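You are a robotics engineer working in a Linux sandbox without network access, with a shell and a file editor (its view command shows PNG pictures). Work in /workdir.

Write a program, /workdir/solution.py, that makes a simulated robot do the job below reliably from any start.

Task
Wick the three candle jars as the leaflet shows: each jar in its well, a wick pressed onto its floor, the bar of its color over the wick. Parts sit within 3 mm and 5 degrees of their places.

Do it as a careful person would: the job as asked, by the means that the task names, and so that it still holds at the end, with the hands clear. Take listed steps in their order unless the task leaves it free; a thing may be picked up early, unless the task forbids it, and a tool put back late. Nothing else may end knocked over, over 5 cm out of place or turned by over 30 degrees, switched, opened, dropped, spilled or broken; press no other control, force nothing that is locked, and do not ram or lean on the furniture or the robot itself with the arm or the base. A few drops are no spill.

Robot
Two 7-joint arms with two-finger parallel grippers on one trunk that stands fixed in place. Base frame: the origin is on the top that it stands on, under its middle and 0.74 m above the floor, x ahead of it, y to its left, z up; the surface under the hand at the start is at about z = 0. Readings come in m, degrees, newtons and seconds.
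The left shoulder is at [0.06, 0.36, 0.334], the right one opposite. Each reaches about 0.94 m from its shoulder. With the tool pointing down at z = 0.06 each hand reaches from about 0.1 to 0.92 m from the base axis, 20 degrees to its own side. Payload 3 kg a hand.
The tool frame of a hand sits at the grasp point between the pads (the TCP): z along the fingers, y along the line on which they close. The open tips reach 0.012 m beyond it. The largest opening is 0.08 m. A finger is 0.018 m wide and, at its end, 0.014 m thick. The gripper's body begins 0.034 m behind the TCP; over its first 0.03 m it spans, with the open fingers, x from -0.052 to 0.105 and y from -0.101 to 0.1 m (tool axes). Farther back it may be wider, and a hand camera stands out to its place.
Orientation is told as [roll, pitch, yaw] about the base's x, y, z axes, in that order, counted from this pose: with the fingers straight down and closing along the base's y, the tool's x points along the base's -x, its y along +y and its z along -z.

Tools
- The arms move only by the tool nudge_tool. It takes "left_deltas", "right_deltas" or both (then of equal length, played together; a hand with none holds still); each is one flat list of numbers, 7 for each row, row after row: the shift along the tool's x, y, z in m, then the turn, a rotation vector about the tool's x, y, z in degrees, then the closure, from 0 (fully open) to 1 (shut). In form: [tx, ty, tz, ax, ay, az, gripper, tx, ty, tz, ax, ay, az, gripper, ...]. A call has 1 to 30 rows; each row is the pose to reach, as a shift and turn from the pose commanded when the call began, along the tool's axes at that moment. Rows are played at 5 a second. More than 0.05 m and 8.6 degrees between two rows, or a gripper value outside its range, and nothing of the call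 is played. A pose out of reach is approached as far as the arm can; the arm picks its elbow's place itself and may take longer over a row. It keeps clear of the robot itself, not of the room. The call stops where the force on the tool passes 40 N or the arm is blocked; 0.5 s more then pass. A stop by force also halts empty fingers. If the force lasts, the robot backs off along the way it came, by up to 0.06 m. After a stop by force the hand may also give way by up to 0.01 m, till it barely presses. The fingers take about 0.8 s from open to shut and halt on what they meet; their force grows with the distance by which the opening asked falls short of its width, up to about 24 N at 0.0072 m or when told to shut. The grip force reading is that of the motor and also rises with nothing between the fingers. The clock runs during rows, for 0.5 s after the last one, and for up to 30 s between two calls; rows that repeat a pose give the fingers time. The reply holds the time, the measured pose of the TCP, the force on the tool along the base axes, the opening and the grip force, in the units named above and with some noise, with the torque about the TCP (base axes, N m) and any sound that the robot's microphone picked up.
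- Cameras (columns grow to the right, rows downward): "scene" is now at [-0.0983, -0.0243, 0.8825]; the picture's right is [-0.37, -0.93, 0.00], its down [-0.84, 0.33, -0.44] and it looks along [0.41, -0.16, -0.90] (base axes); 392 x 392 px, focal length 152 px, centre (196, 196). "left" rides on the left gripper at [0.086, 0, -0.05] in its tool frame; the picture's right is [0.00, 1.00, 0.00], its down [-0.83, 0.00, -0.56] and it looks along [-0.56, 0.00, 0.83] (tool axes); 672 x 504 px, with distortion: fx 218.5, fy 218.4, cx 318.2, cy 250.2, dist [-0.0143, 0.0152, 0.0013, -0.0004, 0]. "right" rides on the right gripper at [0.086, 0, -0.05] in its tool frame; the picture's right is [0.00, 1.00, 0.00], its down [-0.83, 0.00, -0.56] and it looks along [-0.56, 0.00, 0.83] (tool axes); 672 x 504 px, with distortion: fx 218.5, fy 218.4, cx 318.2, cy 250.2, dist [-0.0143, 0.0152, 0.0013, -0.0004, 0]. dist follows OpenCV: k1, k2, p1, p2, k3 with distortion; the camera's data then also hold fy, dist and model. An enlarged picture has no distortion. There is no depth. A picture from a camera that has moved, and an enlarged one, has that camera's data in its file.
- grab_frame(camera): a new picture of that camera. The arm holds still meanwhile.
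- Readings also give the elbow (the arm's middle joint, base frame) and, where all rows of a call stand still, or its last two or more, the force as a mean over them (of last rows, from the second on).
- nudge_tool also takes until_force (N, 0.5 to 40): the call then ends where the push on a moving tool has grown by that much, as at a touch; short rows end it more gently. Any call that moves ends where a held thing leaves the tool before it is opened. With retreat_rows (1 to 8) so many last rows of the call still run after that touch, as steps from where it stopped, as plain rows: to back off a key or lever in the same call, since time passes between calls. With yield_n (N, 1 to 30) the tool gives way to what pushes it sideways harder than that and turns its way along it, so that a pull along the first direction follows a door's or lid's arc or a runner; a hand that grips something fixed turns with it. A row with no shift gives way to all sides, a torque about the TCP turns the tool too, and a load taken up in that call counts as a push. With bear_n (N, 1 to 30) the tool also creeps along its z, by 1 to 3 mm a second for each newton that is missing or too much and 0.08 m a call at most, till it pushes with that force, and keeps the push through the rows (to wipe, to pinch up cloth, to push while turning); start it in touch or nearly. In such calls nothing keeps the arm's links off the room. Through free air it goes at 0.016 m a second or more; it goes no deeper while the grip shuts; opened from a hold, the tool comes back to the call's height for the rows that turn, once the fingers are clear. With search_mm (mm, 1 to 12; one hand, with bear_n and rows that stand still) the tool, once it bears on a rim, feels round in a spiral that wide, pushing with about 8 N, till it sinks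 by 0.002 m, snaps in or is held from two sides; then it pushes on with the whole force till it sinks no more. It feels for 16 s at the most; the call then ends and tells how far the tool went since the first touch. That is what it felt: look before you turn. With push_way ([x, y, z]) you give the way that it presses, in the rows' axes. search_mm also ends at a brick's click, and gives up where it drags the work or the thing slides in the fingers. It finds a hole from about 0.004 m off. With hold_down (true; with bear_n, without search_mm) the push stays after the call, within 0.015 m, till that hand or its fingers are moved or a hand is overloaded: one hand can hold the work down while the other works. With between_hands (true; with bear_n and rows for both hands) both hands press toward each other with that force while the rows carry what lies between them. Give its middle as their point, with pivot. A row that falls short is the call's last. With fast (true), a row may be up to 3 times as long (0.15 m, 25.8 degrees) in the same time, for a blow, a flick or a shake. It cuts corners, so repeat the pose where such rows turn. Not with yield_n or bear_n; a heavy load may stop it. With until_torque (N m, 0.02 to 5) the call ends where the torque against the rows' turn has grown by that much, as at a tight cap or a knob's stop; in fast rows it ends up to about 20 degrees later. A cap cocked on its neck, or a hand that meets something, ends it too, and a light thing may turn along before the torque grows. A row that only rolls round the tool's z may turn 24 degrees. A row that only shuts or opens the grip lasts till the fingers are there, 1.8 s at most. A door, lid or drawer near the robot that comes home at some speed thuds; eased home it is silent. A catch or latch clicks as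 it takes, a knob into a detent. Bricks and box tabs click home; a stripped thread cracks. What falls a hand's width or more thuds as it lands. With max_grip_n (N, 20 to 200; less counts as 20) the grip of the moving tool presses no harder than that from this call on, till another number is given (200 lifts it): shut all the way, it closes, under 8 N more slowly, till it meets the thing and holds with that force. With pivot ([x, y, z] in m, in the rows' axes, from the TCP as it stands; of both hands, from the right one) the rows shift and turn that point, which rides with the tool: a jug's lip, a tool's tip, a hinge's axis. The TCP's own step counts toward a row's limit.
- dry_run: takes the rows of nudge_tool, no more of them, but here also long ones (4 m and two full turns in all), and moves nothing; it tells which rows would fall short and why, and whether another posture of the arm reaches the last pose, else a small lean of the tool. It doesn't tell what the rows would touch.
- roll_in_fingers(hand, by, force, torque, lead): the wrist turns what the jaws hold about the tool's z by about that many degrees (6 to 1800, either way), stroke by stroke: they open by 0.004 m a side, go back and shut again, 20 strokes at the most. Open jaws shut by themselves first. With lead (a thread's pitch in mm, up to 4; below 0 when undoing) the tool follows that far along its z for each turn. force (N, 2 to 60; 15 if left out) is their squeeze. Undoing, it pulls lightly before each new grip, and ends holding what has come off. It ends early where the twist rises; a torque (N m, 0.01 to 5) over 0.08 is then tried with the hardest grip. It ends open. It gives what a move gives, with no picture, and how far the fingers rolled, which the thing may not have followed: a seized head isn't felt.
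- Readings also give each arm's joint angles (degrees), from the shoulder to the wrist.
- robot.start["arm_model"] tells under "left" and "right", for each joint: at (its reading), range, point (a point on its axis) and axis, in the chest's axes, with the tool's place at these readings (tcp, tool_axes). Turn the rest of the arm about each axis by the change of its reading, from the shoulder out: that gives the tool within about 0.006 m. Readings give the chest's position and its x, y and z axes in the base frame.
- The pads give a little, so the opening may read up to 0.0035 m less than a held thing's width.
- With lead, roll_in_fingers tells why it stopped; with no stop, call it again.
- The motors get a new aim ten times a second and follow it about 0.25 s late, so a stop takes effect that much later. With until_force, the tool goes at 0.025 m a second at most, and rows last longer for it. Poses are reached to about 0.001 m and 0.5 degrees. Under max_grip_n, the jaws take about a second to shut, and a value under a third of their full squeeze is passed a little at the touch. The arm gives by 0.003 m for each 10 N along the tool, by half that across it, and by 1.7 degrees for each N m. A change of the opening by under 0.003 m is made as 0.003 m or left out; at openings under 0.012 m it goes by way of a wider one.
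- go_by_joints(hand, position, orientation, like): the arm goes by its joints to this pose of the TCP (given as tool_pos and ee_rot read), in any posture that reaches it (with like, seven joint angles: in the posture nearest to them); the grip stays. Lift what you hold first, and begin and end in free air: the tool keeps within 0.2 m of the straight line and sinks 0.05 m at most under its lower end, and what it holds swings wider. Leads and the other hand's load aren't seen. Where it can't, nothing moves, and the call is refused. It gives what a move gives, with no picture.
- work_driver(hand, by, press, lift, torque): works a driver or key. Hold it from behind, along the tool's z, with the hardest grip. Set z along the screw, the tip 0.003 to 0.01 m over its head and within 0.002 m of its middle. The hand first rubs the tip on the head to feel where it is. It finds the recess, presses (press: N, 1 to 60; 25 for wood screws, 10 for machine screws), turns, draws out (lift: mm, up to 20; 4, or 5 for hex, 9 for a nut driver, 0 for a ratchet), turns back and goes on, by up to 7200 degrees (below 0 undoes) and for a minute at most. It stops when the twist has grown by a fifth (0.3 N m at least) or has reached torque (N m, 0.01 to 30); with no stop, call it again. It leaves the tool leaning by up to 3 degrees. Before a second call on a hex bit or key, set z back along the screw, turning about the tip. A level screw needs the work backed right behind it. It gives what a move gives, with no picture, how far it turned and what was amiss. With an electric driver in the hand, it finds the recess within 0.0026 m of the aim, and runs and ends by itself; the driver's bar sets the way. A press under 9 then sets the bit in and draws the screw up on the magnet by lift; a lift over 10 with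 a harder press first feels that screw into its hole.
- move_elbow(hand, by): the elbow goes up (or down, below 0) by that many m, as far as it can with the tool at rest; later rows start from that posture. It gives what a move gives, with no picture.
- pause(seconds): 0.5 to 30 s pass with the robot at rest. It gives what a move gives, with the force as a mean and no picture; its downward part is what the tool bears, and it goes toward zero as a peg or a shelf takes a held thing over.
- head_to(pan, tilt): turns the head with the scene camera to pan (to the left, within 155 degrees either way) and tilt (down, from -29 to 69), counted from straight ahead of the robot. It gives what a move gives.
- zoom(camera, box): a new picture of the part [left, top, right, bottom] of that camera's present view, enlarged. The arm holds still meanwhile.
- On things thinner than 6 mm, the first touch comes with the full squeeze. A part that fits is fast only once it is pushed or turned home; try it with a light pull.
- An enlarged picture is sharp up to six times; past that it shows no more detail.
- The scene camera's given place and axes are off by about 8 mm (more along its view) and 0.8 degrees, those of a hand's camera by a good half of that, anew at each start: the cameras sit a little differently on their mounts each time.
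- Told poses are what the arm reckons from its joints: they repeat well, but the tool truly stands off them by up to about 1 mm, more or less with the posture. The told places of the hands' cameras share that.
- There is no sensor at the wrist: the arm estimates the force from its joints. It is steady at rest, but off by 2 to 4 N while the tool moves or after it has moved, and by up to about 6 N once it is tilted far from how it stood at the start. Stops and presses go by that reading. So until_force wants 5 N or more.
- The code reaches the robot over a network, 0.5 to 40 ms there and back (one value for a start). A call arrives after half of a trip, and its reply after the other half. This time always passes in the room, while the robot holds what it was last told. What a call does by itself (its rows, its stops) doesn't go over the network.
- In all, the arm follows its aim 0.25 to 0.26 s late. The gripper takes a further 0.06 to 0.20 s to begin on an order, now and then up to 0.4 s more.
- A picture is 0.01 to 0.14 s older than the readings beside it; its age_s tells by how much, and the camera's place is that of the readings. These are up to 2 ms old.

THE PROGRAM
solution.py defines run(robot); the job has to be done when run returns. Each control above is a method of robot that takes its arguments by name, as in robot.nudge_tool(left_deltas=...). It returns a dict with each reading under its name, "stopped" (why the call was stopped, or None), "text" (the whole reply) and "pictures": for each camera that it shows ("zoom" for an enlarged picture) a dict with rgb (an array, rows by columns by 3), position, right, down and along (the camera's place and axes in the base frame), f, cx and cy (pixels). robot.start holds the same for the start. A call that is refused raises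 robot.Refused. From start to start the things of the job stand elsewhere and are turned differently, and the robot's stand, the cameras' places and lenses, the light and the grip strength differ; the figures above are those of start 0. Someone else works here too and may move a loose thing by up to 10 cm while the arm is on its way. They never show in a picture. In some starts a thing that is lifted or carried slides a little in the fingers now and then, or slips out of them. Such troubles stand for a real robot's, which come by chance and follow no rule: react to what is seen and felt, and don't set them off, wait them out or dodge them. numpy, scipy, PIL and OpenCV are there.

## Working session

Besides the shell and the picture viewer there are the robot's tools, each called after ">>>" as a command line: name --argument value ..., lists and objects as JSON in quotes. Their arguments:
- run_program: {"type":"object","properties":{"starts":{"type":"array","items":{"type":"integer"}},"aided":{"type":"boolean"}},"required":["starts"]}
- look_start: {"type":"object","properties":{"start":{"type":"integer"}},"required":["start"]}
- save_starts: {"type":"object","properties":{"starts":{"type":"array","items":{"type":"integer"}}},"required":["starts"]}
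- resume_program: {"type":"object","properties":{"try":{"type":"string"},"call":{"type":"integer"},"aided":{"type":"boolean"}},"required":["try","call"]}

Start 0 reads:
time_s: 0.0
left_tool_pos: [0.4851, -0.0132, 0.2538]
left_ee_rot: [0.1, 0.0, 0.1]
left_wrist_force: [0.0, 0.0, 0.0]
left_wrist_torque: [0.0, 0.0, 0.0]
left_grip_width: 0.0801
left_grasp_force: 0.0
left_joint angles: [38.1, 8.1, 3.3, 120.4, -0.6, 51.6, 41.8]
left_elbow: [0.1559, 0.2791, 0.6348]
right_tool_pos: [0.4209, -0.4802, 0.2423]
right_ee_rot: [0.0, 0.0, 0.0]
right_wrist_force: [0.0, 0.0, 0.0]
right_wrist_torque: [0.0, 0.0, 0.0]
right_grip_width: 0.0801
right_grasp_force: 0.1
right_joint angles: [-20.7, -21.7, 2.4, 155.9, 1.2, 45.8, -19.4]
right_elbow: [0.0239, -0.3431, 0.6582]
chest position: [-0.0001, -0.0, 0.334]
chest axes: [[1.0, 0.0002, 0.0], [-0.0002, 1.0, 0.0], [0.0, 0.0, 1.0]]
head pan, tilt: [-21.4, 64.1]
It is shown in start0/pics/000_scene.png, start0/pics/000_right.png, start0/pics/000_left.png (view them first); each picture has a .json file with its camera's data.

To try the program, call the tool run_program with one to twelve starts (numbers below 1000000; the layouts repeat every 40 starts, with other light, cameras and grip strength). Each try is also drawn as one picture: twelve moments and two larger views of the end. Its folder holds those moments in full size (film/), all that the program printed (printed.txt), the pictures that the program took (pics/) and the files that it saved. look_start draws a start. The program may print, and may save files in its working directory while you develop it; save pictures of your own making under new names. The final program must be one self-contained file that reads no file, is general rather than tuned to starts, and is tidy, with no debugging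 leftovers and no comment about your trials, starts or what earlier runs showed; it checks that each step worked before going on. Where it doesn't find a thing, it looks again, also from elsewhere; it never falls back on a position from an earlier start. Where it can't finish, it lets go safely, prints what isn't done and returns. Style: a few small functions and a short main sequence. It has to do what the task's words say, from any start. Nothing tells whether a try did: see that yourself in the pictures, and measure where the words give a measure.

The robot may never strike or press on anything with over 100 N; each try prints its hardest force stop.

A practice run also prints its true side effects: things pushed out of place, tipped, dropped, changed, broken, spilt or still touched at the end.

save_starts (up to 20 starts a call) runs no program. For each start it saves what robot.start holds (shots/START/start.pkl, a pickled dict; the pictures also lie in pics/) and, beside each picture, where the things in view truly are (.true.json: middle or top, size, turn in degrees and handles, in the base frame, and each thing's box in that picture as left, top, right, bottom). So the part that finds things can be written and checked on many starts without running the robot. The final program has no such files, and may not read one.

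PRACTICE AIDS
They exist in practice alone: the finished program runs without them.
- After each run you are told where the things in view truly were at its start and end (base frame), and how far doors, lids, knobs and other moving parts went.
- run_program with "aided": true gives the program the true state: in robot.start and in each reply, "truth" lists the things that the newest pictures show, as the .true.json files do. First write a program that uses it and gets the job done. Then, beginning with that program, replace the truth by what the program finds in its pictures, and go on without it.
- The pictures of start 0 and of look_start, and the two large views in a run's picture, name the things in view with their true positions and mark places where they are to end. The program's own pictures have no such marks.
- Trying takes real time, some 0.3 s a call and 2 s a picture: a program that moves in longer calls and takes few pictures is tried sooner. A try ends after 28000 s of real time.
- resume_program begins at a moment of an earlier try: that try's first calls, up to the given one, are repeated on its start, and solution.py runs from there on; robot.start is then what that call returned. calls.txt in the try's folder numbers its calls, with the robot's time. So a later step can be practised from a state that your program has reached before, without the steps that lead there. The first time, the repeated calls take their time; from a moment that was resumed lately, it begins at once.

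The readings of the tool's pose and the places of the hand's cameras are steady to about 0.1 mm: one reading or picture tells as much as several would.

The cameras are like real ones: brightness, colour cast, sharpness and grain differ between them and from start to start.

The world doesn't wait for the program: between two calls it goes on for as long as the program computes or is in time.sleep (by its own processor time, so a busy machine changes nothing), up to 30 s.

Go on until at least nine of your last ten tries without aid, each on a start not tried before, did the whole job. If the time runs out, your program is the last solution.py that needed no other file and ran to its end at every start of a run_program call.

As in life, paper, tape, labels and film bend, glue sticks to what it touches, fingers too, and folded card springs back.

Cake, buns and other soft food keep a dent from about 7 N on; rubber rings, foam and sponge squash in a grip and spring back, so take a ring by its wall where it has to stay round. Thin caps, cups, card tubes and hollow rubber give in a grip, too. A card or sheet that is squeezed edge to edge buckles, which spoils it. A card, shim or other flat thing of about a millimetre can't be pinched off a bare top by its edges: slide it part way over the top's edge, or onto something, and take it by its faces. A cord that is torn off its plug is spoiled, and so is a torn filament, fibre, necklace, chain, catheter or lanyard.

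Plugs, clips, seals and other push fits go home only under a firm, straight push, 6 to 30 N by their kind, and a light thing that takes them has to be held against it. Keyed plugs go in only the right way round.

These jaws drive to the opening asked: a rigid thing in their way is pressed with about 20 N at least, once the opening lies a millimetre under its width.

```bash
cd /workdir; ls -laR . | head -50; cat start0/pics/*.json; nproc; free -g; python3 -c "import cv2, scipy, numpy; print(cv2.__version__, scipy.__version__, numpy.__version__)"
```

```text
.:
total 16
drwxr-xr-x  4 agent agent 4096 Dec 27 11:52 .
drwxr-xr-x 22 root  root  4096 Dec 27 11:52 ..
drwxr-xr-x  2 agent agent 4096 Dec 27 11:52 pics
drwxr-xr-x  3 agent agent 4096 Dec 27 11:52 start0

./pics:
total 8
drwxr-xr-x 2 agent agent 4096 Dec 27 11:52 .
drwxr-xr-x 4 agent agent 4096 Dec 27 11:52 ..

./start0:
total 12
drwxr-xr-x 3 agent agent 4096 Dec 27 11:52 .
drwxr-xr-x 4 agent agent 4096 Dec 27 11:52 ..
drwxr-xr-x 2 agent agent 4096 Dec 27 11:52 pics

./start0/pics:
total 1184
drwxr-xr-x 2 agent agent   4096 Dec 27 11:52 .
drwxr-xr-x 3 agent agent   4096 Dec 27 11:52 ..
-rw-r--r-- 1 agent agent    275 Jan  1  1970 000_left.json
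-rw-r--r-- 1 agent agent 494106 Jan  1  1970 000_left.png
-rw-r--r-- 1 agent agent    272 Jan  1  1970 000_right.json
-rw-r--r-- 1 agent agent 445860 Jan  1  1970 000_right.png
-rw-r--r-- 1 agent agent    200 Jan  1  1970 000_scene.json
-rw-r--r-- 1 agent agent 247892 Jan  1  1970 000_scene.png
{"position": [0.3984, -0.0127, 0.3052], "right": [-0.0038, 1.0, 0.0012], "down": [0.8276, 0.0025, 0.5614], "along": [0.5614, 0.0032, -0.8276], "f": 218.5, "cx": 318.2, "cy": 250.2, "fy": 218.4, "dist": [-0.0143, 0.0152, 0.0013, -0.0004, 0], "model": "radial", "age_s": 0.016}{"position": [0.335, -0.48, 0.2926], "right": [-0.0015, 1.0, 0.0006], "down": [0.8273, 0.0009, 0.5617], "along": [0.5617, 0.0013, -0.8273], "f": 218.5, "cx": 318.2, "cy": 250.2, "fy": 218.4, "dist": [-0.0143, 0.0152, 0.0013, -0.0004, 0], "model": "radial", "age_s": 0.035}{"position": [-0.0983, -0.0243, 0.8825], "right": [-0.3653, -0.9309, 0.0], "down": [-0.8376, 0.3288, -0.4362], "along": [0.4061, -0.1594, -0.8998], "f": 151.7, "cx": 196.0, "cy": 196.0, "age_s": 0.04}2
               total        used        free      shared  buff/cache   available
Mem:               3           0           3           0           0           3
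Swap:              0           0           0
4.12.0 1.16.1 2.3.5
```

View /workdir/start0/pics/000_scene.png

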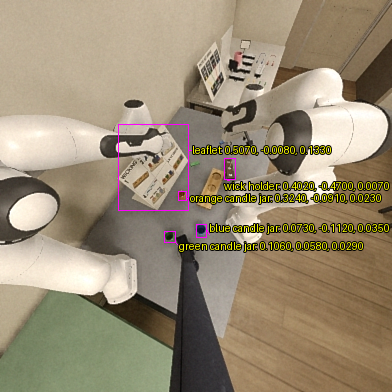

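View /workdir/start0/pics/000_right.png

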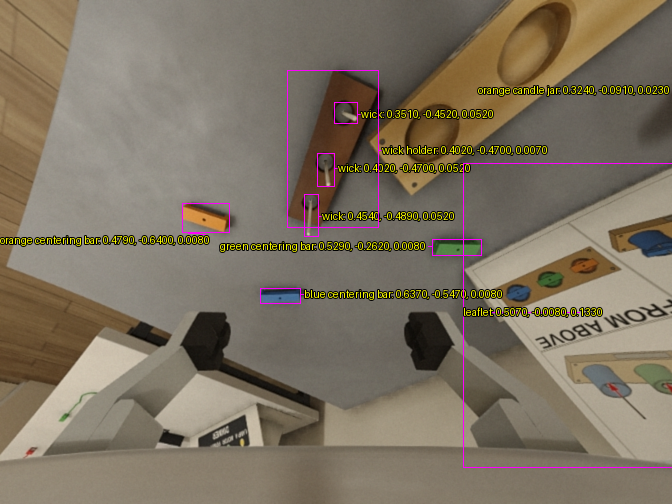

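View /workdir/start0/pics/000_left.png

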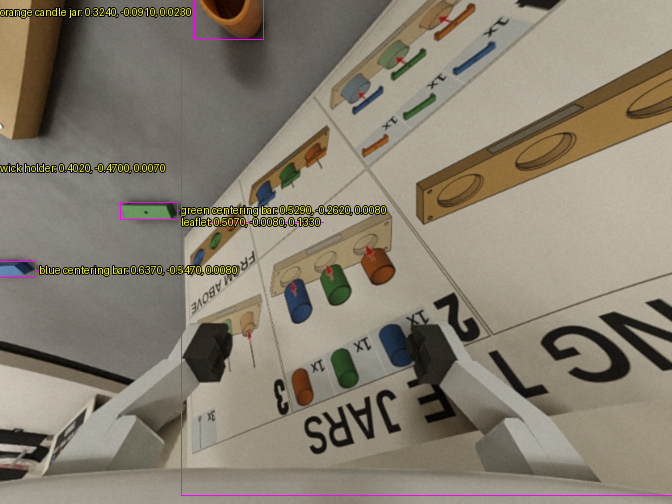

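>>> save_starts --starts '[0,1,2,3,4,5,6,7,8,9,10,11,12,13,14,15,16,17,18,19]'

```text
shots/0: start.pkl, pics/000_scene.true.json, pics/000_right.true.json, pics/000_left.true.json
shots/1: start.pkl, pics/000_scene.true.json, pics/000_right.true.json, pics/000_left.true.json
shots/2: start.pkl, pics/000_scene.true.json, pics/000_right.true.json, pics/000_left.true.json
shots/3: start.pkl, pics/000_scene.true.json, pics/000_right.true.json, pics/000_left.true.json
shots/4: start.pkl, pics/000_scene.true.json, pics/000_right.true.json, pics/000_left.true.json
shots/5: start.pkl, pics/000_scene.true.json, pics/000_right.true.json, pics/000_left.true.json
shots/6: start.pkl, pics/000_scene.true.json, pics/000_right.true.json, pics/000_left.true.json
shots/7: start.pkl, pics/000_scene.true.json, pics/000_right.true.json, pics/000_left.true.json
shots/8: start.pkl, pics/000_scene.true.json, pics/000_right.true.json, pics/000_left.true.json
shots/9: start.pkl, pics/000_scene.true.json, pics/000_right.true.json, pics/000_left.true.json
shots/10: start.pkl, pics/000_scene.true.json, pics/000_right.true.json, pics/000_left.true.json
shots/11: start.pkl, pics/000_scene.true.json, pics/000_right.true.json, pics/000_left.true.json
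shots/12: start.pkl, pics/000_scene.true.json, pics/000_right.true.json, pics/000_left.true.json
shots/13: start.pkl, pics/000_scene.true.json, pics/000_right.true.json, pics/000_left.true.json
shots/14: start.pkl, pics/000_scene.true.json, pics/000_right.true.json, pics/000_left.true.json
shots/15: start.pkl, pics/000_scene.true.json, pics/000_right.true.json, pics/000_left.true.json
shots/16: start.pkl, pics/000_scene.true.json, pics/000_right.true.json, pics/000_left.true.json
shots/17: start.pkl, pics/000_scene.true.json, pics/000_right.true.json, pics/000_left.true.json
shots/18: start.pkl, pics/000_scene.true.json, pics/000_right.true.json, pics/000_left.true.json
shots/19: start.pkl, pics/000_scene.true.json, pics/000_right.true.json, pics/000_left.true.json
```

>>> look_start --start 1

```text
time_s: 0.0
left_tool_pos: [0.4309, 0.5482, 0.2672]
left_ee_rot: [0.0, 0.0, 0.0]
left_wrist_force: [0.0, 0.0, 0.0]
left_wrist_torque: [0.0, 0.0, 0.0]
left_grip_width: 0.08
left_grasp_force: 0.2
left_joint angles: [-27.9, -17.8, 1.0, 148.2, 0.4, 49.6, -27.2]
left_elbow: [0.0451, 0.35, 0.66]
right_tool_pos: [0.4821, 0.0535, 0.2684]
right_ee_rot: [0.1, 0.0, 0.0]
right_wrist_force: [0.0, 0.0, 0.0]
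right_wrist_torque: [0.0, 0.0, 0.0]
right_grip_width: 0.08
right_grasp_force: 0.0
right_joint angles: [40.2, 11.0, 4.4, 114.1, -0.9, 54.9, 45.1]
right_elbow: [0.164, -0.264, 0.629]
chest position: [0.0001, 0.0, 0.3341]
chest axes: [[1.0, 0.0, 0.0], [0.0, 1.0, 0.0], [0.0, 0.0, 1.0]]
head pan, tilt: [20.3, 62.6]
pictures: runs/002_start1/pics/000_scene.png, runs/002_start1/pics/000_right.png, runs/002_start1/pics/000_left.png
```

```bash
cd /workdir; ls shots/0 shots/0/pics; for c in scene right left; do cat shots/0/pics/000_$c.true.json; echo; done; python3 -c "
import pickle
d=pickle.load(open('shots/0/start.pkl','rb'))
for k,v in d.items():
    if k=='pictures':
        for c,p in v.items(): print(c,{a:(b.shape if hasattr(b,'shape') else b) for a,b in p.items()})
    else: print(k,repr(v))
"
```

```text
shots/0:
pics
start.pkl

shots/0/pics:
000_left.json
000_left.png
000_left.true.json
000_right.json
000_right.png
000_right.true.json
000_scene.json
000_scene.png
000_scene.true.json
{"time_s": 0.0, "things": [{"name": "orange candle jar", "centre": [0.324, -0.091, 0.023], "size": [0.045, 0.045, 0.046], "yaw": 53.0, "tilt": 0, "foot_top_z": [0.0, 0.046], "box": [178, 191, 186, 200]}, {"name": "orange centering bar", "centre": [0.479, -0.64, 0.008], "size": [0.058, 0.02, 0.015], "yaw": 68.0, "tilt": 0, "foot_top_z": [0.0, 0.015]}, {"name": "green candle jar", "centre": [0.106, 0.058, 0.029], "size": [0.051, 0.051, 0.058], "yaw": -27.0, "tilt": 0, "foot_top_z": [0.0, 0.058], "box": [164, 231, 175, 242]}, {"name": "green centering bar", "centre": [0.529, -0.262, 0.008], "size": [0.064, 0.02, 0.015], "yaw": -91.0, "tilt": 0, "foot_top_z": [0.0, 0.015]}, {"name": "blue candle jar", "centre": [0.073, -0.112, 0.035], "size": [0.057, 0.057, 0.07], "yaw": 76.0, "tilt": 0, "foot_top_z":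 [0.0, 0.07], "box": [196, 224, 206, 237]}, {"name": "blue centering bar", "centre": [0.637, -0.547, 0.008], "size": [0.07, 0.02, 0.015], "yaw": 93.0, "tilt": 0, "foot_top_z": [0.0, 0.015]}, {"name": "wick", "centre": [0.351, -0.452, 0.052], "size": [0.02, 0.02, 0.092], "yaw": -20.0, "tilt": 0, "foot_top_z": [0.006, 0.098]}, {"name": "wick", "centre": [0.402, -0.47, 0.052], "size": [0.02, 0.02, 0.092], "yaw": -20.0, "tilt": 0, "foot_top_z": [0.006, 0.098]}, {"name": "wick", "centre": [0.454, -0.489, 0.052], "size": [0.02, 0.02, 0.092], "yaw": -20.0, "tilt": 0, "foot_top_z": [0.006, 0.098]}, {"name": "leaflet", "centre": [0.507, -0.008, 0.133], "size": [0.42, 0.193, 0.265], "yaw": -48.0, "tilt": 0, "foot_top_z": [0.0, 0.265], "box": [118, 124, 188, 210]}, {"name": "wick holder", "centre": [0.402, -0.47, 0.007], "size": [0.17, 0.05, 0.014], "yaw": -20.0, "tilt": 0, "foot_top_z": [0.0, 0.014], "box": [224, 158, 235, 179]}]}
{"time_s": 0.0, "things": [{"name": "orange candle jar", "centre": [0.324, -0.091, 0.023], "size": [0.045, 0.045, 0.046], "yaw": 53.0, "tilt": 0, "foot_top_z": [0.0, 0.046], "box": [681, 78, 687, 97]}, {"name": "orange centering bar", "centre": [0.479, -0.64, 0.008], "size": [0.058, 0.02, 0.015], "yaw": 68.0, "tilt": 0, "foot_top_z": [0.0, 0.015], "box": [182, 203, 229, 232]}, {"name": "green candle jar", "centre": [0.106, 0.058, 0.029], "size": [0.051, 0.051, 0.058], "yaw": -27.0, "tilt": 0, "foot_top_z": [0.0, 0.058]}, {"name": "green centering bar", "centre": [0.529, -0.262, 0.008], "size": [0.064, 0.02, 0.015], "yaw": -91.0, "tilt": 0, "foot_top_z": [0.0, 0.015], "box": [432, 239, 481, 255]}, {"name": "blue candle jar", "centre": [0.073, -0.112, 0.035], "size": [0.057, 0.057, 0.07], "yaw": 76.0, "tilt": 0, "foot_top_z": [0.0, 0.07]}, {"name": "blue centering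 bar", "centre": [0.637, -0.547, 0.008], "size": [0.07, 0.02, 0.015], "yaw": 93.0, "tilt": 0, "foot_top_z": [0.0, 0.015], "box": [260, 288, 300, 303]}, {"name": "wick", "centre": [0.351, -0.452, 0.052], "size": [0.02, 0.02, 0.092], "yaw": -20.0, "tilt": 0, "foot_top_z": [0.006, 0.098], "box": [334, 102, 357, 123]}, {"name": "wick", "centre": [0.402, -0.47, 0.052], "size": [0.02, 0.02, 0.092], "yaw": -20.0, "tilt": 0, "foot_top_z": [0.006, 0.098], "box": [317, 153, 334, 186]}, {"name": "wick", "centre": [0.454, -0.489, 0.052], "size": [0.02, 0.02, 0.092], "yaw": -20.0, "tilt": 0, "foot_top_z": [0.006, 0.098], "box": [304, 194, 318, 236]}, {"name": "leaflet", "centre": [0.507, -0.008, 0.133], "size": [0.42, 0.193, 0.265], "yaw": -48.0, "tilt": 0, "foot_top_z": [0.0, 0.265], "box": [463, 163, 696, 467]}, {"name": "wick holder", "centre": [0.402, -0.47, 0.007], "size": [0.17, 0.05, 0.014], "yaw": -20.0, "tilt": 0, "foot_top_z": [0.0, 0.014], "box": [287, 70, 378, 227]}]}
{"time_s": 0.0, "things": [{"name": "orange candle jar", "centre": [0.324, -0.091, 0.023], "size": [0.045, 0.045, 0.046], "yaw": 53.0, "tilt": 0, "foot_top_z": [0.0, 0.046], "box": [194, -9, 263, 39]}, {"name": "orange centering bar", "centre": [0.479, -0.64, 0.008], "size": [0.058, 0.02, 0.015], "yaw": 68.0, "tilt": 0, "foot_top_z": [0.0, 0.015]}, {"name": "green candle jar", "centre": [0.106, 0.058, 0.029], "size": [0.051, 0.051, 0.058], "yaw": -27.0, "tilt": 0, "foot_top_z": [0.0, 0.058]}, {"name": "green centering bar", "centre": [0.529, -0.262, 0.008], "size": [0.064, 0.02, 0.015], "yaw": -91.0, "tilt": 0, "foot_top_z": [0.0, 0.015], "box": [120, 202, 177, 219]}, {"name": "blue candle jar", "centre": [0.073, -0.112, 0.035], "size": [0.057, 0.057, 0.07], "yaw": 76.0, "tilt": 0, "foot_top_z": [0.0, 0.07]},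 {"name": "blue centering bar", "centre": [0.637, -0.547, 0.008], "size": [0.07, 0.02, 0.015], "yaw": 93.0, "tilt": 0, "foot_top_z": [0.0, 0.015], "box": [-35, 261, 35, 277]}, {"name": "wick", "centre": [0.351, -0.452, 0.052], "size": [0.02, 0.02, 0.092], "yaw": -20.0, "tilt": 0, "foot_top_z": [0.006, 0.098]}, {"name": "wick", "centre": [0.402, -0.47, 0.052], "size": [0.02, 0.02, 0.092], "yaw": -20.0, "tilt": 0, "foot_top_z": [0.006, 0.098]}, {"name": "wick", "centre": [0.454, -0.489, 0.052], "size": [0.02, 0.02, 0.092], "yaw": -20.0, "tilt": 0, "foot_top_z": [0.006, 0.098]}, {"name": "leaflet", "centre": [0.507, -0.008, 0.133], "size": [0.42, 0.193, 0.265], "yaw": -48.0, "tilt": 0, "foot_top_z": [0.0, 0.265], "box": [181, -45, 712, 495]}, {"name": "wick holder", "centre": [0.402, -0.47, 0.007], "size": [0.17, 0.05, 0.014], "yaw": -20.0, "tilt": 0, "foot_top_z": [0.0, 0.014], "box": [-44, 161, -32, 180]}]}
stopped None
text 'time_s: 0.0\nleft_tool_pos: [0.4851, -0.0132, 0.2538]\nleft_ee_rot: [0.1, 0.0, 0.1]\nleft_wrist_force: [0.0, 0.0, 0.0]\nleft_wrist_torque: [0.0, 0.0, 0.0]\nleft_grip_width: 0.0801\nleft_grasp_force: 0.0\nleft_joint angles: [38.1, 8.1, 3.3, 120.4, -0.6, 51.6, 41.8]\nleft_elbow: [0.1559, 0.2791, 0.6348]\nright_tool_pos: [0.4209, -0.4802, 0.2423]\nright_ee_rot: [0.0, 0.0, 0.0]\nright_wrist_force: [0.0, 0.0, 0.0]\nright_wrist_torque: [0.0, 0.0, 0.0]\nright_grip_width: 0.0801\nright_grasp_force: 0.1\nright_joint angles: [-20.7, -21.7, 2.4, 155.9, 1.2, 45.8, -19.4]\nright_elbow: [0.0239, -0.3431, 0.6582]\nchest position: [-0.0001, -0.0, 0.334]\nchest axes: [[1.0, 0.0002, 0.0], [-0.0002, 1.0, 0.0], [0.0, 0.0, 1.0]]\nhead pan, tilt: [-21.4, 64.1]'
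time_s 0.0
left_tool_pos [0.4851, -0.0132, 0.2538]
left_ee_rot [0.1, 0.0, 0.1]
left_wrist_force [0.0, 0.0, 0.0]
left_wrist_torque [0.0, 0.0, 0.0]
left_grip_width 0.0801
left_grasp_force 0.0
left_joint angles [38.1, 8.1, 3.3, 120.4, -0.6, 51.6, 41.8]
left_elbow [0.1559, 0.2791, 0.6348]
right_tool_pos [0.4209, -0.4802, 0.2423]
right_ee_rot [0.0, 0.0, 0.0]
right_wrist_force [0.0, 0.0, 0.0]
right_wrist_torque [0.0, 0.0, 0.0]
right_grip_width 0.0801
right_grasp_force 0.1
right_joint angles [-20.7, -21.7, 2.4, 155.9, 1.2, 45.8, -19.4]
right_elbow [0.0239, -0.3431, 0.6582]
chest position [-0.0001, -0.0, 0.334]
chest axes [[1.0, 0.0002, 0.0], [-0.0002, 1.0, 0.0], [0.0, 0.0, 1.0]]
head pan, tilt [-21.4, 64.1]
scene {'position': (3,), 'right': (3,), 'down': (3,), 'along': (3,), 'f': 151.7, 'cx': 196.0, 'cy': 196.0, 'age_s': 0.04, 'rgb': (392, 392, 3)}
right {'position': (3,), 'right': (3,), 'down': (3,), 'along': (3,), 'f': 218.5, 'cx': 318.2, 'cy': 250.2, 'fy': 218.4, 'dist': (5,), 'model': 'radial', 'age_s': 0.035, 'rgb': (504, 672, 3)}
left {'position': (3,), 'right': (3,), 'down': (3,), 'along': (3,), 'f': 218.5, 'cx': 318.2, 'cy': 250.2, 'fy': 218.4, 'dist': (5,), 'model': 'radial', 'age_s': 0.016, 'rgb': (504, 672, 3)}
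arm_model {'left': {'at': [38.11, 8.07, 3.26, 120.42, -0.61, 51.59, 41.85], 'range': [[-164.0, 164.0], [-99.0, 99.0], [-164.0, 164.0], [6.0, 174.0], [-164.0, 164.0], [-33.0, 179.0], [-209.0, 119.0]], 'point': [[0.06, 0.36, 0.0], [0.06, 0.36, 0.0], [0.0949, 0.3326, 0.3129], [0.1562, 0.2786, 0.3013], [0.4195, 0.0451, 0.127], [0.4195, 0.0451, 0.127], [0.4851, -0.0134, 0.0199]], 'axis': [[0.0, 0.0, -1.0], [0.6172, 0.7868, 0.0], [-0.1105, 0.0867, -0.9901], [0.6605, 0.7508, -0.008], [-0.5845, 0.5208, 0.6221], [0.6654, 0.7464, 0.0003], [0.0007, -0.001, 1.0]], 'slides': [False, False, False, False, False, False, False], 'tcp': [0.4851, -0.0133, -0.0801], 'tool_axes': [[-1.0, -0.0023, 0.0007], [-0.0023, 1.0, 0.001], [-0.0007, 0.001, -1.0]]}, 'right': {'at': [-20.73, -21.7, 2.4, 155.93, 1.23, 45.78, -19.36], 'range': [[-164.0, 164.0], [-99.0, 99.0], [-164.0, 164.0], [6.0, 174.0], [-164.0, 164.0], [-33.0, 179.0], [-209.0, 119.0]], 'point': [[0.06, -0.36, 0.0], [0.06, -0.36, 0.0], [-0.0493, -0.3186, 0.2936], [0.0236, -0.3425, 0.3241], [0.338, -0.4511, 0.1153], [0.338, -0.4511, 0.1153], [0.421, -0.4803, 0.0083]], 'axis': [[0.0, 0.0, 1.0], [0.354, 0.9353, 0.0], [-0.3458, 0.1309, 0.9291], [0.3173, 0.9482, -0.0155], [0.6759, -0.2376, -0.6977], [0.3315, 0.9435, -0.0001], [-0.0003, 0.0, -1.0]], 'slides': [False, False, False, False, False, False, False], 'tcp': [0.421, -0.4803, -0.0917], 'tool_axes': [[-1.0, 0.0, 0.0003], [0.0, 1.0, 0.0], [-0.0003, 0.0, -1.0]]}}
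```

>>> save_starts --starts '[20,21,22,23,24,25,26,27,28,29,30,31,32,33,34,35,36,37,38,39]'

```text
shots/20: start.pkl, pics/000_scene.true.json, pics/000_right.true.json, pics/000_left.true.json
shots/21: start.pkl, pics/000_scene.true.json, pics/000_right.true.json, pics/000_left.true.json
shots/22: start.pkl, pics/000_scene.true.json, pics/000_right.true.json, pics/000_left.true.json
shots/23: start.pkl, pics/000_scene.true.json, pics/000_right.true.json, pics/000_left.true.json
shots/24: start.pkl, pics/000_scene.true.json, pics/000_right.true.json, pics/000_left.true.json
shots/25: start.pkl, pics/000_scene.true.json, pics/000_right.true.json, pics/000_left.true.json
shots/26: start.pkl, pics/000_scene.true.json, pics/000_right.true.json, pics/000_left.true.json
shots/27: start.pkl, pics/000_scene.true.json, pics/000_right.true.json, pics/000_left.true.json
shots/28: start.pkl, pics/000_scene.true.json, pics/000_right.true.json, pics/000_left.true.json
shots/29: start.pkl, pics/000_scene.true.json, pics/000_right.true.json, pics/000_left.true.json
shots/30: start.pkl, pics/000_scene.true.json, pics/000_right.true.json, pics/000_left.true.json
shots/31: start.pkl, pics/000_scene.true.json, pics/000_right.true.json, pics/000_left.true.json
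shots/32: start.pkl, pics/000_scene.true.json, pics/000_right.true.json, pics/000_left.true.json
shots/33: start.pkl, pics/000_scene.true.json, pics/000_right.true.json, pics/000_left.true.json
shots/34: start.pkl, pics/000_scene.true.json, pics/000_right.true.json, pics/000_left.true.json
shots/35: start.pkl, pics/000_scene.true.json, pics/000_right.true.json, pics/000_left.true.json
shots/36: start.pkl, pics/000_scene.true.json, pics/000_right.true.json, pics/000_left.true.json
shots/37: start.pkl, pics/000_scene.true.json, pics/000_right.true.json, pics/000_left.true.json
shots/38: start.pkl, pics/000_scene.true.json, pics/000_right.true.json, pics/000_left.true.json
shots/39: start.pkl, pics/000_scene.true.json, pics/000_right.true.json, pics/000_left.true.json
```

```bash
cd /workdir; cat > summ.py <<'E'
import json,pickle,numpy as np
for s in range(40):
    d=pickle.load(open(f'shots/{s}/start.pkl','rb'))
    T={}
    for c in ('scene','left','right'):
        for t in json.load(open(f'shots/{s}/pics/000_{c}.true.json'))['things']:
            T[(t['name'],tuple(t['centre']))]=t
    print('==',s,'L',d['left_tool_pos'],'R',d['right_tool_pos'],d['head pan, tilt'], d['pictures']['scene']['position'])
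    for (n,c),t in sorted(T.items()):
        print('   ',n,c,t['size'],t['yaw'])
E
python3 summ.py | head -130
python3 - <<'E'
from PIL import Image
for k in range(2):
    W=Image.new('RGB',(392*5,392*4))
    for i in range(20):
        W.paste(Image.open(f'/workdir/shots/{k*20+i}/pics/000_scene.png'),((i%5)*392,(i//5)*392))
    W.save(f'/workdir/m_scene{k}.png')
E
```

```text
== 0 L [0.4851, -0.0132, 0.2538] R [0.4209, -0.4802, 0.2423] [-21.4, 64.1] [-0.0983 -0.0243  0.8825]
    blue candle jar (0.073, -0.112, 0.035) [0.057, 0.057, 0.07] 76.0
    blue centering bar (0.637, -0.547, 0.008) [0.07, 0.02, 0.015] 93.0
    green candle jar (0.106, 0.058, 0.029) [0.051, 0.051, 0.058] -27.0
    green centering bar (0.529, -0.262, 0.008) [0.064, 0.02, 0.015] -91.0
    leaflet (0.507, -0.008, 0.133) [0.42, 0.193, 0.265] -48.0
    orange candle jar (0.324, -0.091, 0.023) [0.045, 0.045, 0.046] 53.0
    orange centering bar (0.479, -0.64, 0.008) [0.058, 0.02, 0.015] 68.0
    wick (0.351, -0.452, 0.052) [0.02, 0.02, 0.092] -20.0
    wick (0.402, -0.47, 0.052) [0.02, 0.02, 0.092] -20.0
    wick (0.454, -0.489, 0.052) [0.02, 0.02, 0.092] -20.0
    wick holder (0.402, -0.47, 0.007) [0.17, 0.05, 0.014] -20.0
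== 1 L [0.4309, 0.5482, 0.2672] R [0.4821, 0.0535, 0.2684] [20.3, 62.6] [-0.0959  0.0237  0.8843]
    blue candle jar (0.391, 0.46, 0.035) [0.057, 0.057, 0.07] 77.0
    blue centering bar (0.256, 0.09, 0.008) [0.07, 0.02, 0.015] -49.0
    green candle jar (0.48, 0.393, 0.029) [0.051, 0.051, 0.058] -44.0
    green centering bar (0.053, 0.144, 0.008) [0.064, 0.02, 0.015] -128.0
    leaflet (0.589, 0.074, 0.133) [0.42, 0.193, 0.265] -128.0
    orange candle jar (0.575, 0.502, 0.023) [0.045, 0.045, 0.046] 41.0
    orange centering bar (0.294, -0.146, 0.008) [0.058, 0.02, 0.015] -115.0
    wick holder (0.161, -0.032, 0.007) [0.17, 0.05, 0.014] -117.0
== 2 L [0.5546, -0.034, 0.2841] R [0.4151, -0.4687, 0.2639] [-23.9, 60.9] [-0.0954 -0.0287  0.8864]
    blue candle jar (0.365, -0.192, 0.035) [0.057, 0.057, 0.07] 114.0
    blue centering bar (0.442, -0.241, 0.008) [0.07, 0.02, 0.015] -39.0
    green candle jar (0.203, 0.1, 0.029) [0.051, 0.051, 0.058] -136.0
    green centering bar (0.487, -0.605, 0.008) [0.064, 0.02, 0.015] 105.0
    leaflet (0.536, -0.031, 0.133) [0.42, 0.193, 0.265] -52.0
    orange candle jar (0.166, -0.118, 0.023) [0.045, 0.045, 0.046] -31.0
    orange centering bar (0.751, -0.443, 0.008) [0.058, 0.02, 0.015] -138.0
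    wick (0.536, -0.358, 0.052) [0.02, 0.02, 0.092] -15.0
    wick (0.589, -0.372, 0.052) [0.02, 0.02, 0.092] -15.0
    wick (0.642, -0.387, 0.052) [0.02, 0.02, 0.092] -15.0
    wick holder (0.589, -0.372, 0.007) [0.17, 0.05, 0.014] -15.0
== 3 L [0.4849, -0.0243, 0.2651] R [0.402, -0.4682, 0.3508] [-17.3, 51.3] [-0.0814 -0.0245  0.8993]
    blue candle jar (0.278, -0.095, 0.035) [0.057, 0.057, 0.07] -97.0
    blue centering bar (0.309, -0.498, 0.008) [0.07, 0.02, 0.015] 77.0
    green candle jar (0.387, -0.266, 0.029) [0.051, 0.051, 0.058] -71.0
    green centering bar (0.489, -0.25, 0.008) [0.064, 0.02, 0.015] -45.0
    leaflet (0.564, -0.032, 0.133) [0.42, 0.193, 0.265] -57.0
    orange candle jar (0.212, 0.02, 0.023) [0.045, 0.045, 0.046] -103.0
    orange centering bar (0.685, -0.305, 0.008) [0.058, 0.02, 0.015] 45.0
    wick (0.557, -0.359, 0.052) [0.02, 0.02, 0.092] -41.0
    wick (0.598, -0.395, 0.052) [0.02, 0.02, 0.092] -41.0
    wick (0.64, -0.432, 0.052) [0.02, 0.02, 0.092] -41.0
    wick holder (0.598, -0.395, 0.007) [0.17, 0.05, 0.014] -41.0
== 4 L [0.4845, -0.0278, 0.3334] R [0.4586, -0.4875, 0.2832] [-35.8, 62.3] [-0.1042 -0.0403  0.8846]
    blue candle jar (0.38, -0.26, 0.035) [0.057, 0.057, 0.07] -29.0
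    blue centering bar (0.597, -0.555, 0.008) [0.07, 0.02, 0.015] 69.0
    green candle jar (0.132, -0.06, 0.029) [0.051, 0.051, 0.058] -6.0
    green centering bar (0.274, -0.414, 0.008) [0.064, 0.02, 0.015] -133.0
    leaflet (0.552, -0.02, 0.133) [0.42, 0.193, 0.265] -29.0
    orange candle jar (0.333, -0.169, 0.023) [0.045, 0.045, 0.046] 60.0
    orange centering bar (0.655, -0.487, 0.008) [0.058, 0.02, 0.015] -135.0
    wick (0.543, -0.34, 0.052) [0.02, 0.02, 0.092] -62.0
    wick (0.569, -0.388, 0.052) [0.02, 0.02, 0.092] -62.0
    wick (0.595, -0.437, 0.052) [0.02, 0.02, 0.092] -62.0
    wick holder (0.569, -0.388, 0.007) [0.17, 0.05, 0.014] -62.0
== 5 L [0.5526, -0.0886, 0.3213] R [0.3275, -0.4584, 0.3142] [-19.0, 63.3] [-0.0962 -0.022   0.8835]
    blue candle jar (0.393, -0.244, 0.035) [0.057, 0.057, 0.07] 109.0
    blue centering bar (0.512, -0.29, 0.008) [0.07, 0.02, 0.015] -76.0
    green candle jar (0.16, 0.022, 0.029) [0.051, 0.051, 0.058] -85.0
    green centering bar (0.574, -0.366, 0.008) [0.064, 0.02, 0.015] 19.0
    leaflet (0.465, 0.024, 0.133) [0.42, 0.193, 0.265] -36.0
    orange candle jar (0.293, -0.169, 0.023) [0.045, 0.045, 0.046] -9.0
    orange centering bar (0.367, -0.452, 0.008) [0.058, 0.02, 0.015] -86.0
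    wick (0.433, -0.338, 0.052) [0.02, 0.02, 0.092] -45.0
    wick (0.472, -0.377, 0.052) [0.02, 0.02, 0.092] -45.0
    wick (0.511, -0.416, 0.052) [0.02, 0.02, 0.092] -45.0
    wick holder (0.472, -0.377, 0.007) [0.17, 0.05, 0.014] -45.0
== 6 L [0.3763, 0.5566, 0.2592] R [0.5566, 0.0391, 0.2854] [14.3, 67.1] [-0.0998  0.0154  0.8792]
    blue candle jar (0.307, 0.493, 0.035) [0.057, 0.057, 0.07] 79.0
    blue centering bar (0.26, 0.073, 0.008) [0.07, 0.02, 0.015] -107.0
    green candle jar (0.488, 0.271, 0.029) [0.051, 0.051, 0.058] -95.0
    green centering bar (0.209, -0.151, 0.008) [0.064, 0.02, 0.015] 63.0
    leaflet (0.609, 0.1, 0.133) [0.42, 0.193, 0.265] -121.0
    orange candle jar (0.375, 0.181, 0.023) [0.045, 0.045, 0.046] 17.0
    orange centering bar (0.055, -0.15, 0.008) [0.058, 0.02, 0.015] 50.0
== 7 L [0.5273, -0.0908, 0.3039] R [0.4339, -0.4607, 0.2689] [-41.1, 59.7] [-0.1055 -0.0475  0.8878]
    blue candle jar (0.025, -0.166, 0.035) [0.057, 0.057, 0.07] -77.0
    blue centering bar (0.358, -0.157, 0.008) [0.07, 0.02, 0.015] 88.0
    green candle jar (0.158, 0.034, 0.029) [0.051, 0.051, 0.058] -87.0
    green centering bar (0.378, -0.555, 0.008) [0.064, 0.02, 0.015] 167.0
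    leaflet (0.493, 0.038, 0.133) [0.42, 0.193, 0.265] -31.0
    orange candle jar (0.248, -0.099, 0.023) [0.045, 0.045, 0.046] -118.0
    orange centering bar (0.48, -0.232, 0.008) [0.058, 0.02, 0.015] -112.0
    wick (0.537, -0.446, 0.052) [0.02, 0.02, 0.092] -18.0
    wick (0.589, -0.463, 0.052) [0.02, 0.02, 0.092] -18.0
    wick (0.642, -0.48, 0.052) [0.02, 0.02, 0.092] -18.0
    wick holder (0.589, -0.463, 0.007) [0.17, 0.05, 0.014] -18.0
== 8 L [0.5878, -0.0387, 0.3097] R [0.3916, -0.4883, 0.3231] [-16.6, 62.1] [-0.0939 -0.0197  0.8849]
    blue candle jar (0.239, -0.085, 0.035) [0.057, 0.057, 0.07] -88.0
    blue centering bar (0.469, -0.507, 0.008) [0.07, 0.02, 0.015] 21.0
    green candle jar (0.121, 0.054, 0.029) [0.051, 0.051, 0.058] 136.0
    green centering bar (0.485, -0.27, 0.008) [0.064, 0.02, 0.015] 35.0
    leaflet (0.58, -0.077, 0.133) [0.42, 0.193, 0.265] -42.0
    orange candle jar (0.428, -0.172, 0.023) [0.045, 0.045, 0.046] 101.0
    orange centering bar (0.546, -0.305, 0.008) [0.058, 0.02, 0.015] 87.0
    wick (0.565, -0.405, 0.052) [0.02, 0.02, 0.092] -59.0
    wick (0.593, -0.452, 0.052) [0.02, 0.02, 0.092] -59.0
    wick (0.622, -0.499, 0.052) [0.02, 0.02, 0.092] -59.0
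    wick holder (0.593, -0.452, 0.007) [0.17, 0.05, 0.014] -59.0
== 9 L [0.4836, -0.0372, 0.2482] R [0.3439, -0.4951, 0.3048] [-16.2, 62.5] [-0.0941 -0.0191  0.8844]
    blue candle jar (0.154, 0.112, 0.035) [0.057, 0.057, 0.07] 85.0
    blue centering bar (0.622, -0.423, 0.008) [0.07, 0.02, 0.015] -8.0
    green candle jar (0.232, -0.067, 0.029) [0.051, 0.051, 0.058] -84.0
    green centering bar (0.515, -0.23, 0.008) [0.064, 0.02, 0.015] -90.0
    leaflet (0.554, -0.022, 0.133) [0.42, 0.193, 0.265] -37.0
    orange candle jar (0.343, -0.195, 0.023) [0.045, 0.045, 0.046] 17.0
    orange centering bar (0.463, -0.295, 0.008) [0.058, 0.02, 0.015] -71.0
    wick (0.498, -0.434, 0.052) [0.02, 0.02, 0.092] -41.0
    wick (0.54, -0.471, 0.052) [0.02, 0.02, 0.092] -41.0
    wick (0.581, -0.507, 0.052) [0.02, 0.02, 0.092] -41.0
    wick holder (0.54, -0.471, 0.007) [0.17, 0.05, 0.014] -41.0
== 10 L [0.5375, -0.0955, 0.3524] R [0.3682, -0.4301, 0.3051] [-15.5, 58.8] [-0.0893 -0.0196  0.889 ]
    blue candle jar (0.378, -0.207, 0.035) [0.057, 0.057, 0.07] -44.0
    blue centering bar (0.366, -0.504, 0.008) [0.07, 0.02, 0.015] 25.0
    green candle jar (0.257, 0.077, 0.029) [0.051, 0.051, 0.058] -177.0
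    green centering bar (0.697, -0.562, 0.008) [0.064, 0.02, 0.015] 100.0
    leaflet (0.569, -0.064, 0.133) [0.42, 0.193, 0.265] -29.0
    orange candle jar (0.338, -0.114, 0.023) [0.045, 0.045, 0.046] 15.0
    orange centering bar (0.547, -0.328, 0.008) [0.058, 0.02, 0.015] 62.0
    wick (0.543, -0.449, 0.052) [0.02, 0.02, 0.092] -74.0
    wick (0.558, -0.501, 0.052) [0.02, 0.02, 0.092] -74.0
    wick (0.573, -0.554, 0.052) [0.02, 0.02, 0.092] -74.0
    wick holder (0.558, -0.501, 0.007) [0.17, 0.05, 0.014] -74.0
== 11 L [0.4813, -0.0608, 0.3484] R [0.422, -0.5232, 0.2509] [-15.6, 64.7] [-0.0969 -0.0176  0.8818]
    blue candle jar (0.218, -0.083, 0.035) [0.057, 0.057, 0.07] 144.0
    blue centering bar (0.399, -0.55, 0.008) [0.07, 0.02, 0.015] 104.0
    green candle jar (0.318, -0.128, 0.029) [0.051, 0.051, 0.058] -58.0
    green centering bar (0.461, -0.223, 0.008) [0.064, 0.02, 0.015] -141.0Traceback (most recent call last):
  File "/workdir/summ.py", line 8, in <module>
    print('==',s,'L',d['left_tool_pos'],'R',d['right_tool_pos'],d['head pan, tilt'], d['pictures']['scene']['position'])
    ~~~~~^^^^^^^^^^^^^^^^^^^^^^^^^^^^^^^^^^^^^^^^^^^^^^^^^^^^^^^^^^^^^^^^^^^^^^^^^^^^^^^^^^^^^^^^^^^^^^^^^^^^^^^^^^^^^^^
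BrokenPipeError: [Errno 32] Broken pipe
```

View /workdir/m_scene0.png

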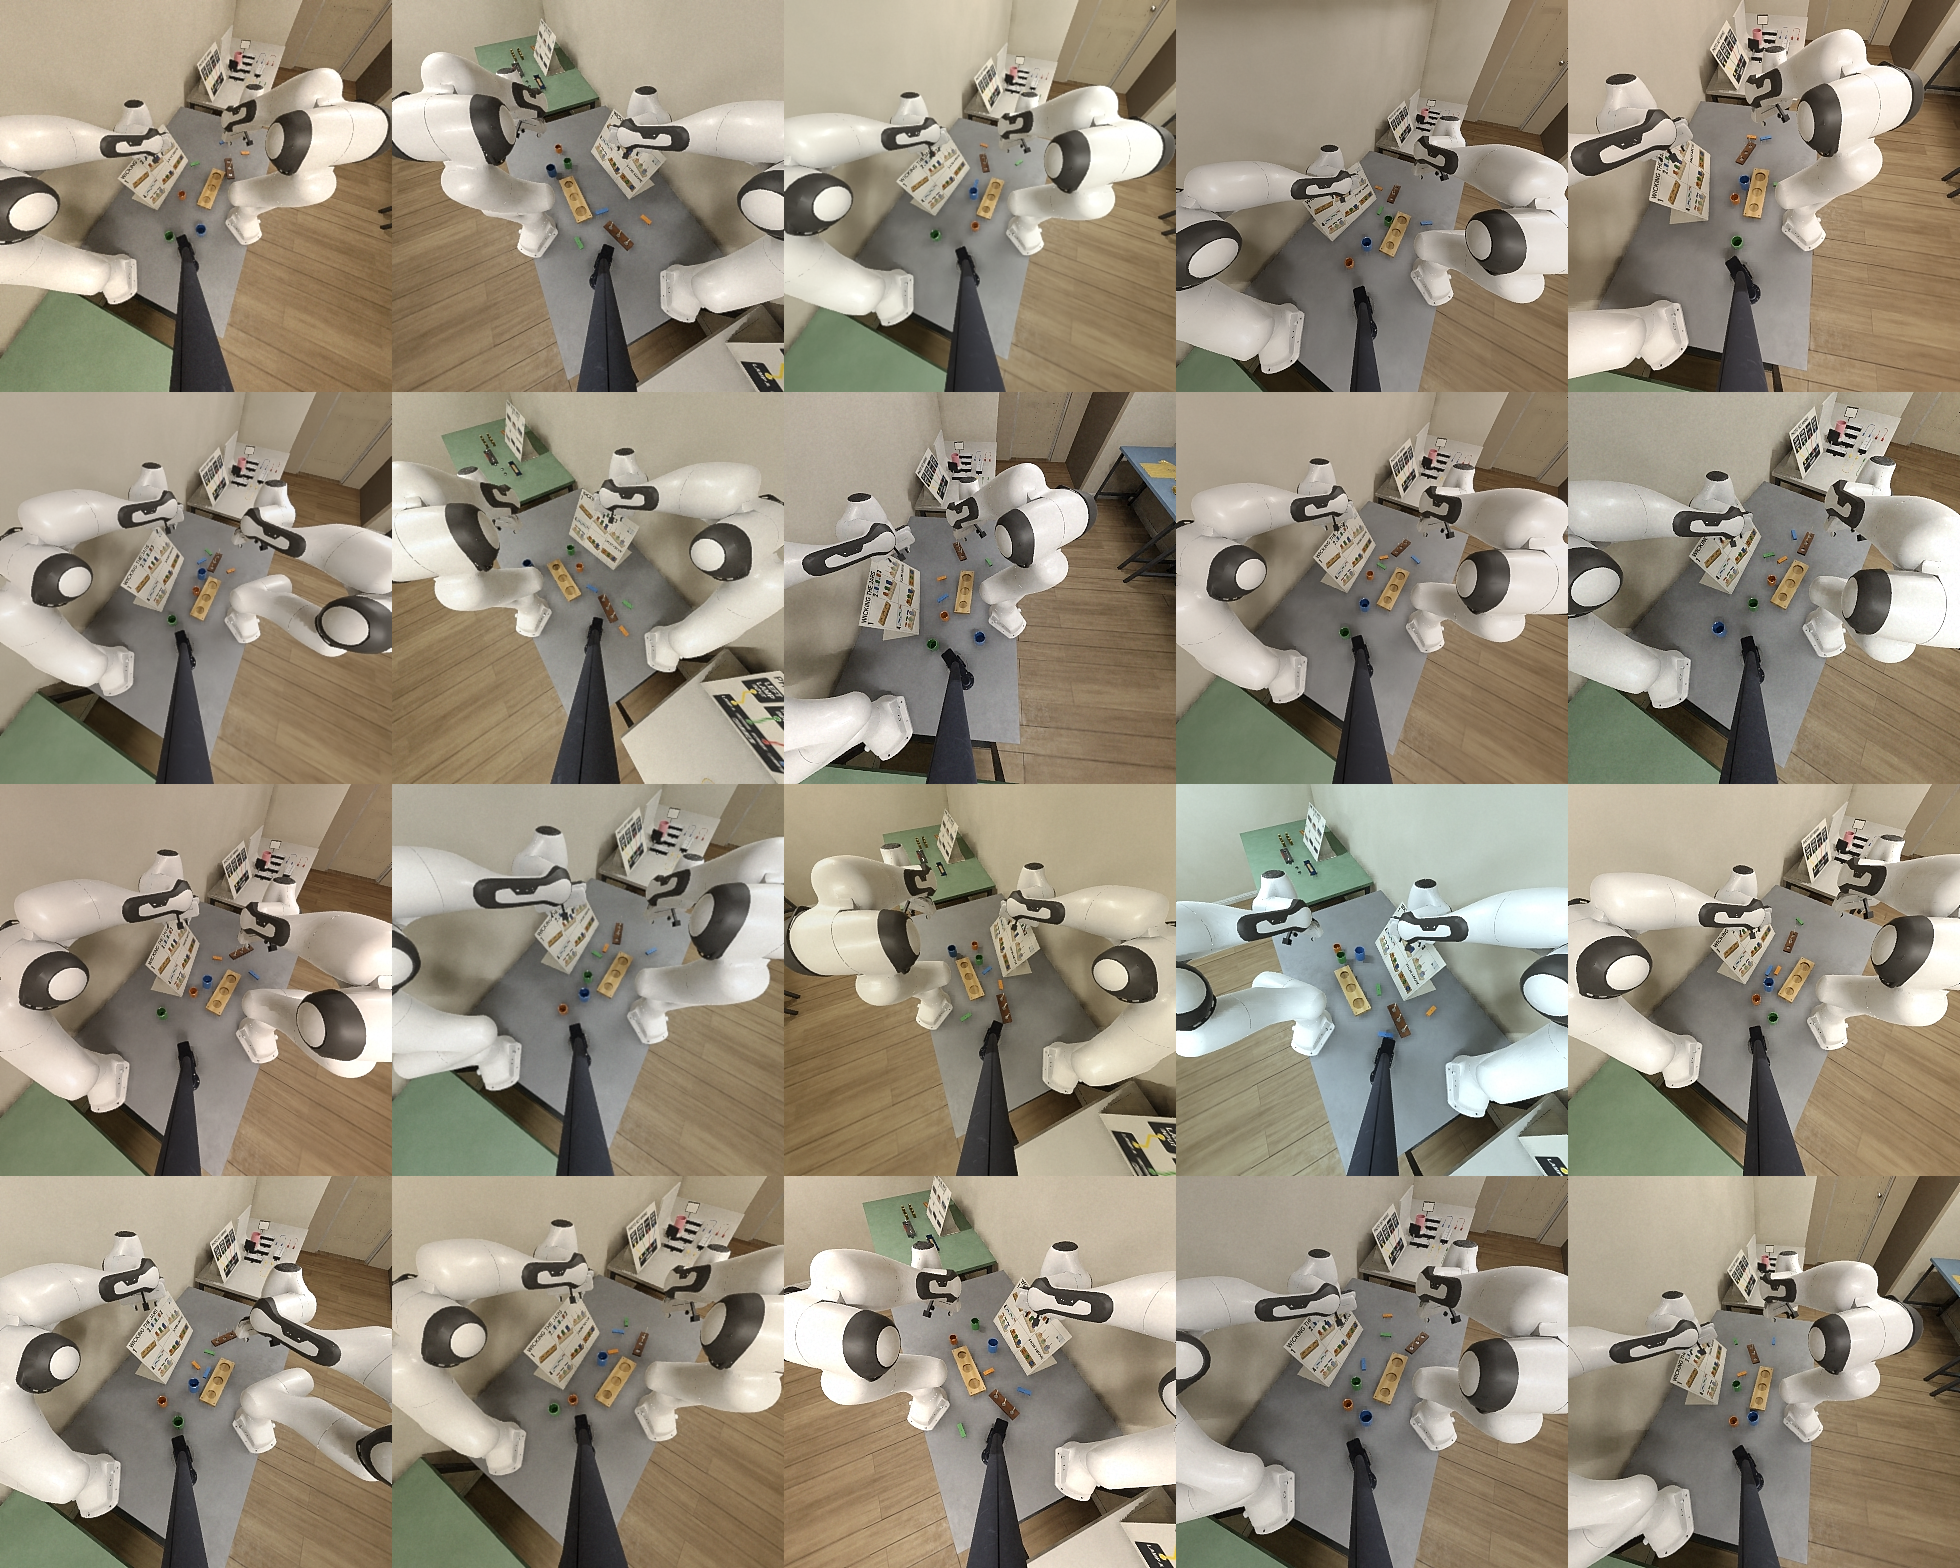

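```bash
cd /workdir; cat > solution.py <<'E'
import numpy as np, cv2
def sv(n,p): cv2.imwrite(n+'.png',p['rgb'][:,:,::-1])
def run(robot):
    for t in robot.start.get('truth',[]): print(t)
    r=robot.zoom(camera='scene',box=[60,140,160,240]); print(r['text']); print({k:v for k,v in r['pictures']['zoom'].items() if k!='rgb'}, r['pictures']['zoom']['rgb'].shape)
    r=robot.zoom(camera='scene',box=[130,140,230,240])
    r=robot.zoom(camera='left',box=[170,0,672,400]);print({k:v for k,v in r['pictures']['zoom'].items() if k!='rgb'}, r['pictures']['zoom']['rgb'].shape)
    r=robot.zoom(camera='right',box=[250,50,450,250]);print({k:v for k,v in r['pictures']['zoom'].items() if k!='rgb'}, r['pictures']['zoom']['rgb'].shape)
    r=robot.grab_frame(camera='right'); print(r['text']); print(r.keys())
E
python3 - <<'E'
import json,pickle,numpy as np
import matplotlib
E
python3 summ.py > summ.txt; sed -n 130,500p summ.txt | grep -v "wick (" | cut -c1-100 | awk '{gsub(/ candle| centering/,""); gsub(/\[0.0[0-9]*, 0.0[0-9]*, 0.0[0-9]*\]/,""); print}' | head -20
```

```text
    green bar (0.461, -0.223, 0.008)  -141.0
    leaflet (0.597, -0.097, 0.133) [0.42, 0.193, 0.265] -40.0
    orange jar (0.175, 0.04, 0.023)  -59.0
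    orange bar (0.492, -0.288, 0.008)  141.0
    wick holder (0.582, -0.401, 0.007) [0.17, 0.05, 0.014] -27.0
== 12 L [0.3718, 0.5592, 0.3223] R [0.5465, 0.0904, 0.2749] [23.2, 64.5] [-0.0995  0.0259  0.8821]
    blue jar (0.403, 0.443, 0.035)  -74.0
    blue bar (0.373, 0.179, 0.008)  -26.0
    green jar (0.415, 0.253, 0.029)  -46.0
    green bar (0.047, 0.174, 0.008)  147.0
    leaflet (0.598, 0.102, 0.133) [0.42, 0.193, 0.265] -147.0
    orange jar (0.513, 0.329, 0.023)  -156.0
    orange bar (0.312, 0.064, 0.008)  29.0
== 13 L [0.3507, 0.4879, 0.2716] R [0.4839, 0.0276, 0.246] [18.9, 61.1] [-0.0934  0.0228  0.8861]
    blue jar (0.498, 0.291, 0.035)  -45.0
    blue bar (0.104, 0.021, 0.008)  99.0
    green jar (0.444, 0.386, 0.029)  24.0
    green bar (0.322, 0.123, 0.008)  24.0
    leaflet (0.525, 0.034, 0.133) [0.42, 0.193, 0.265] -142.0
    orange jar (0.503, 0.439, 0.023)  32.0Traceback (most recent call last):
  File "<stdin>", line 2, in <module>
ModuleNotFoundError: No module named 'matplotlib'
```

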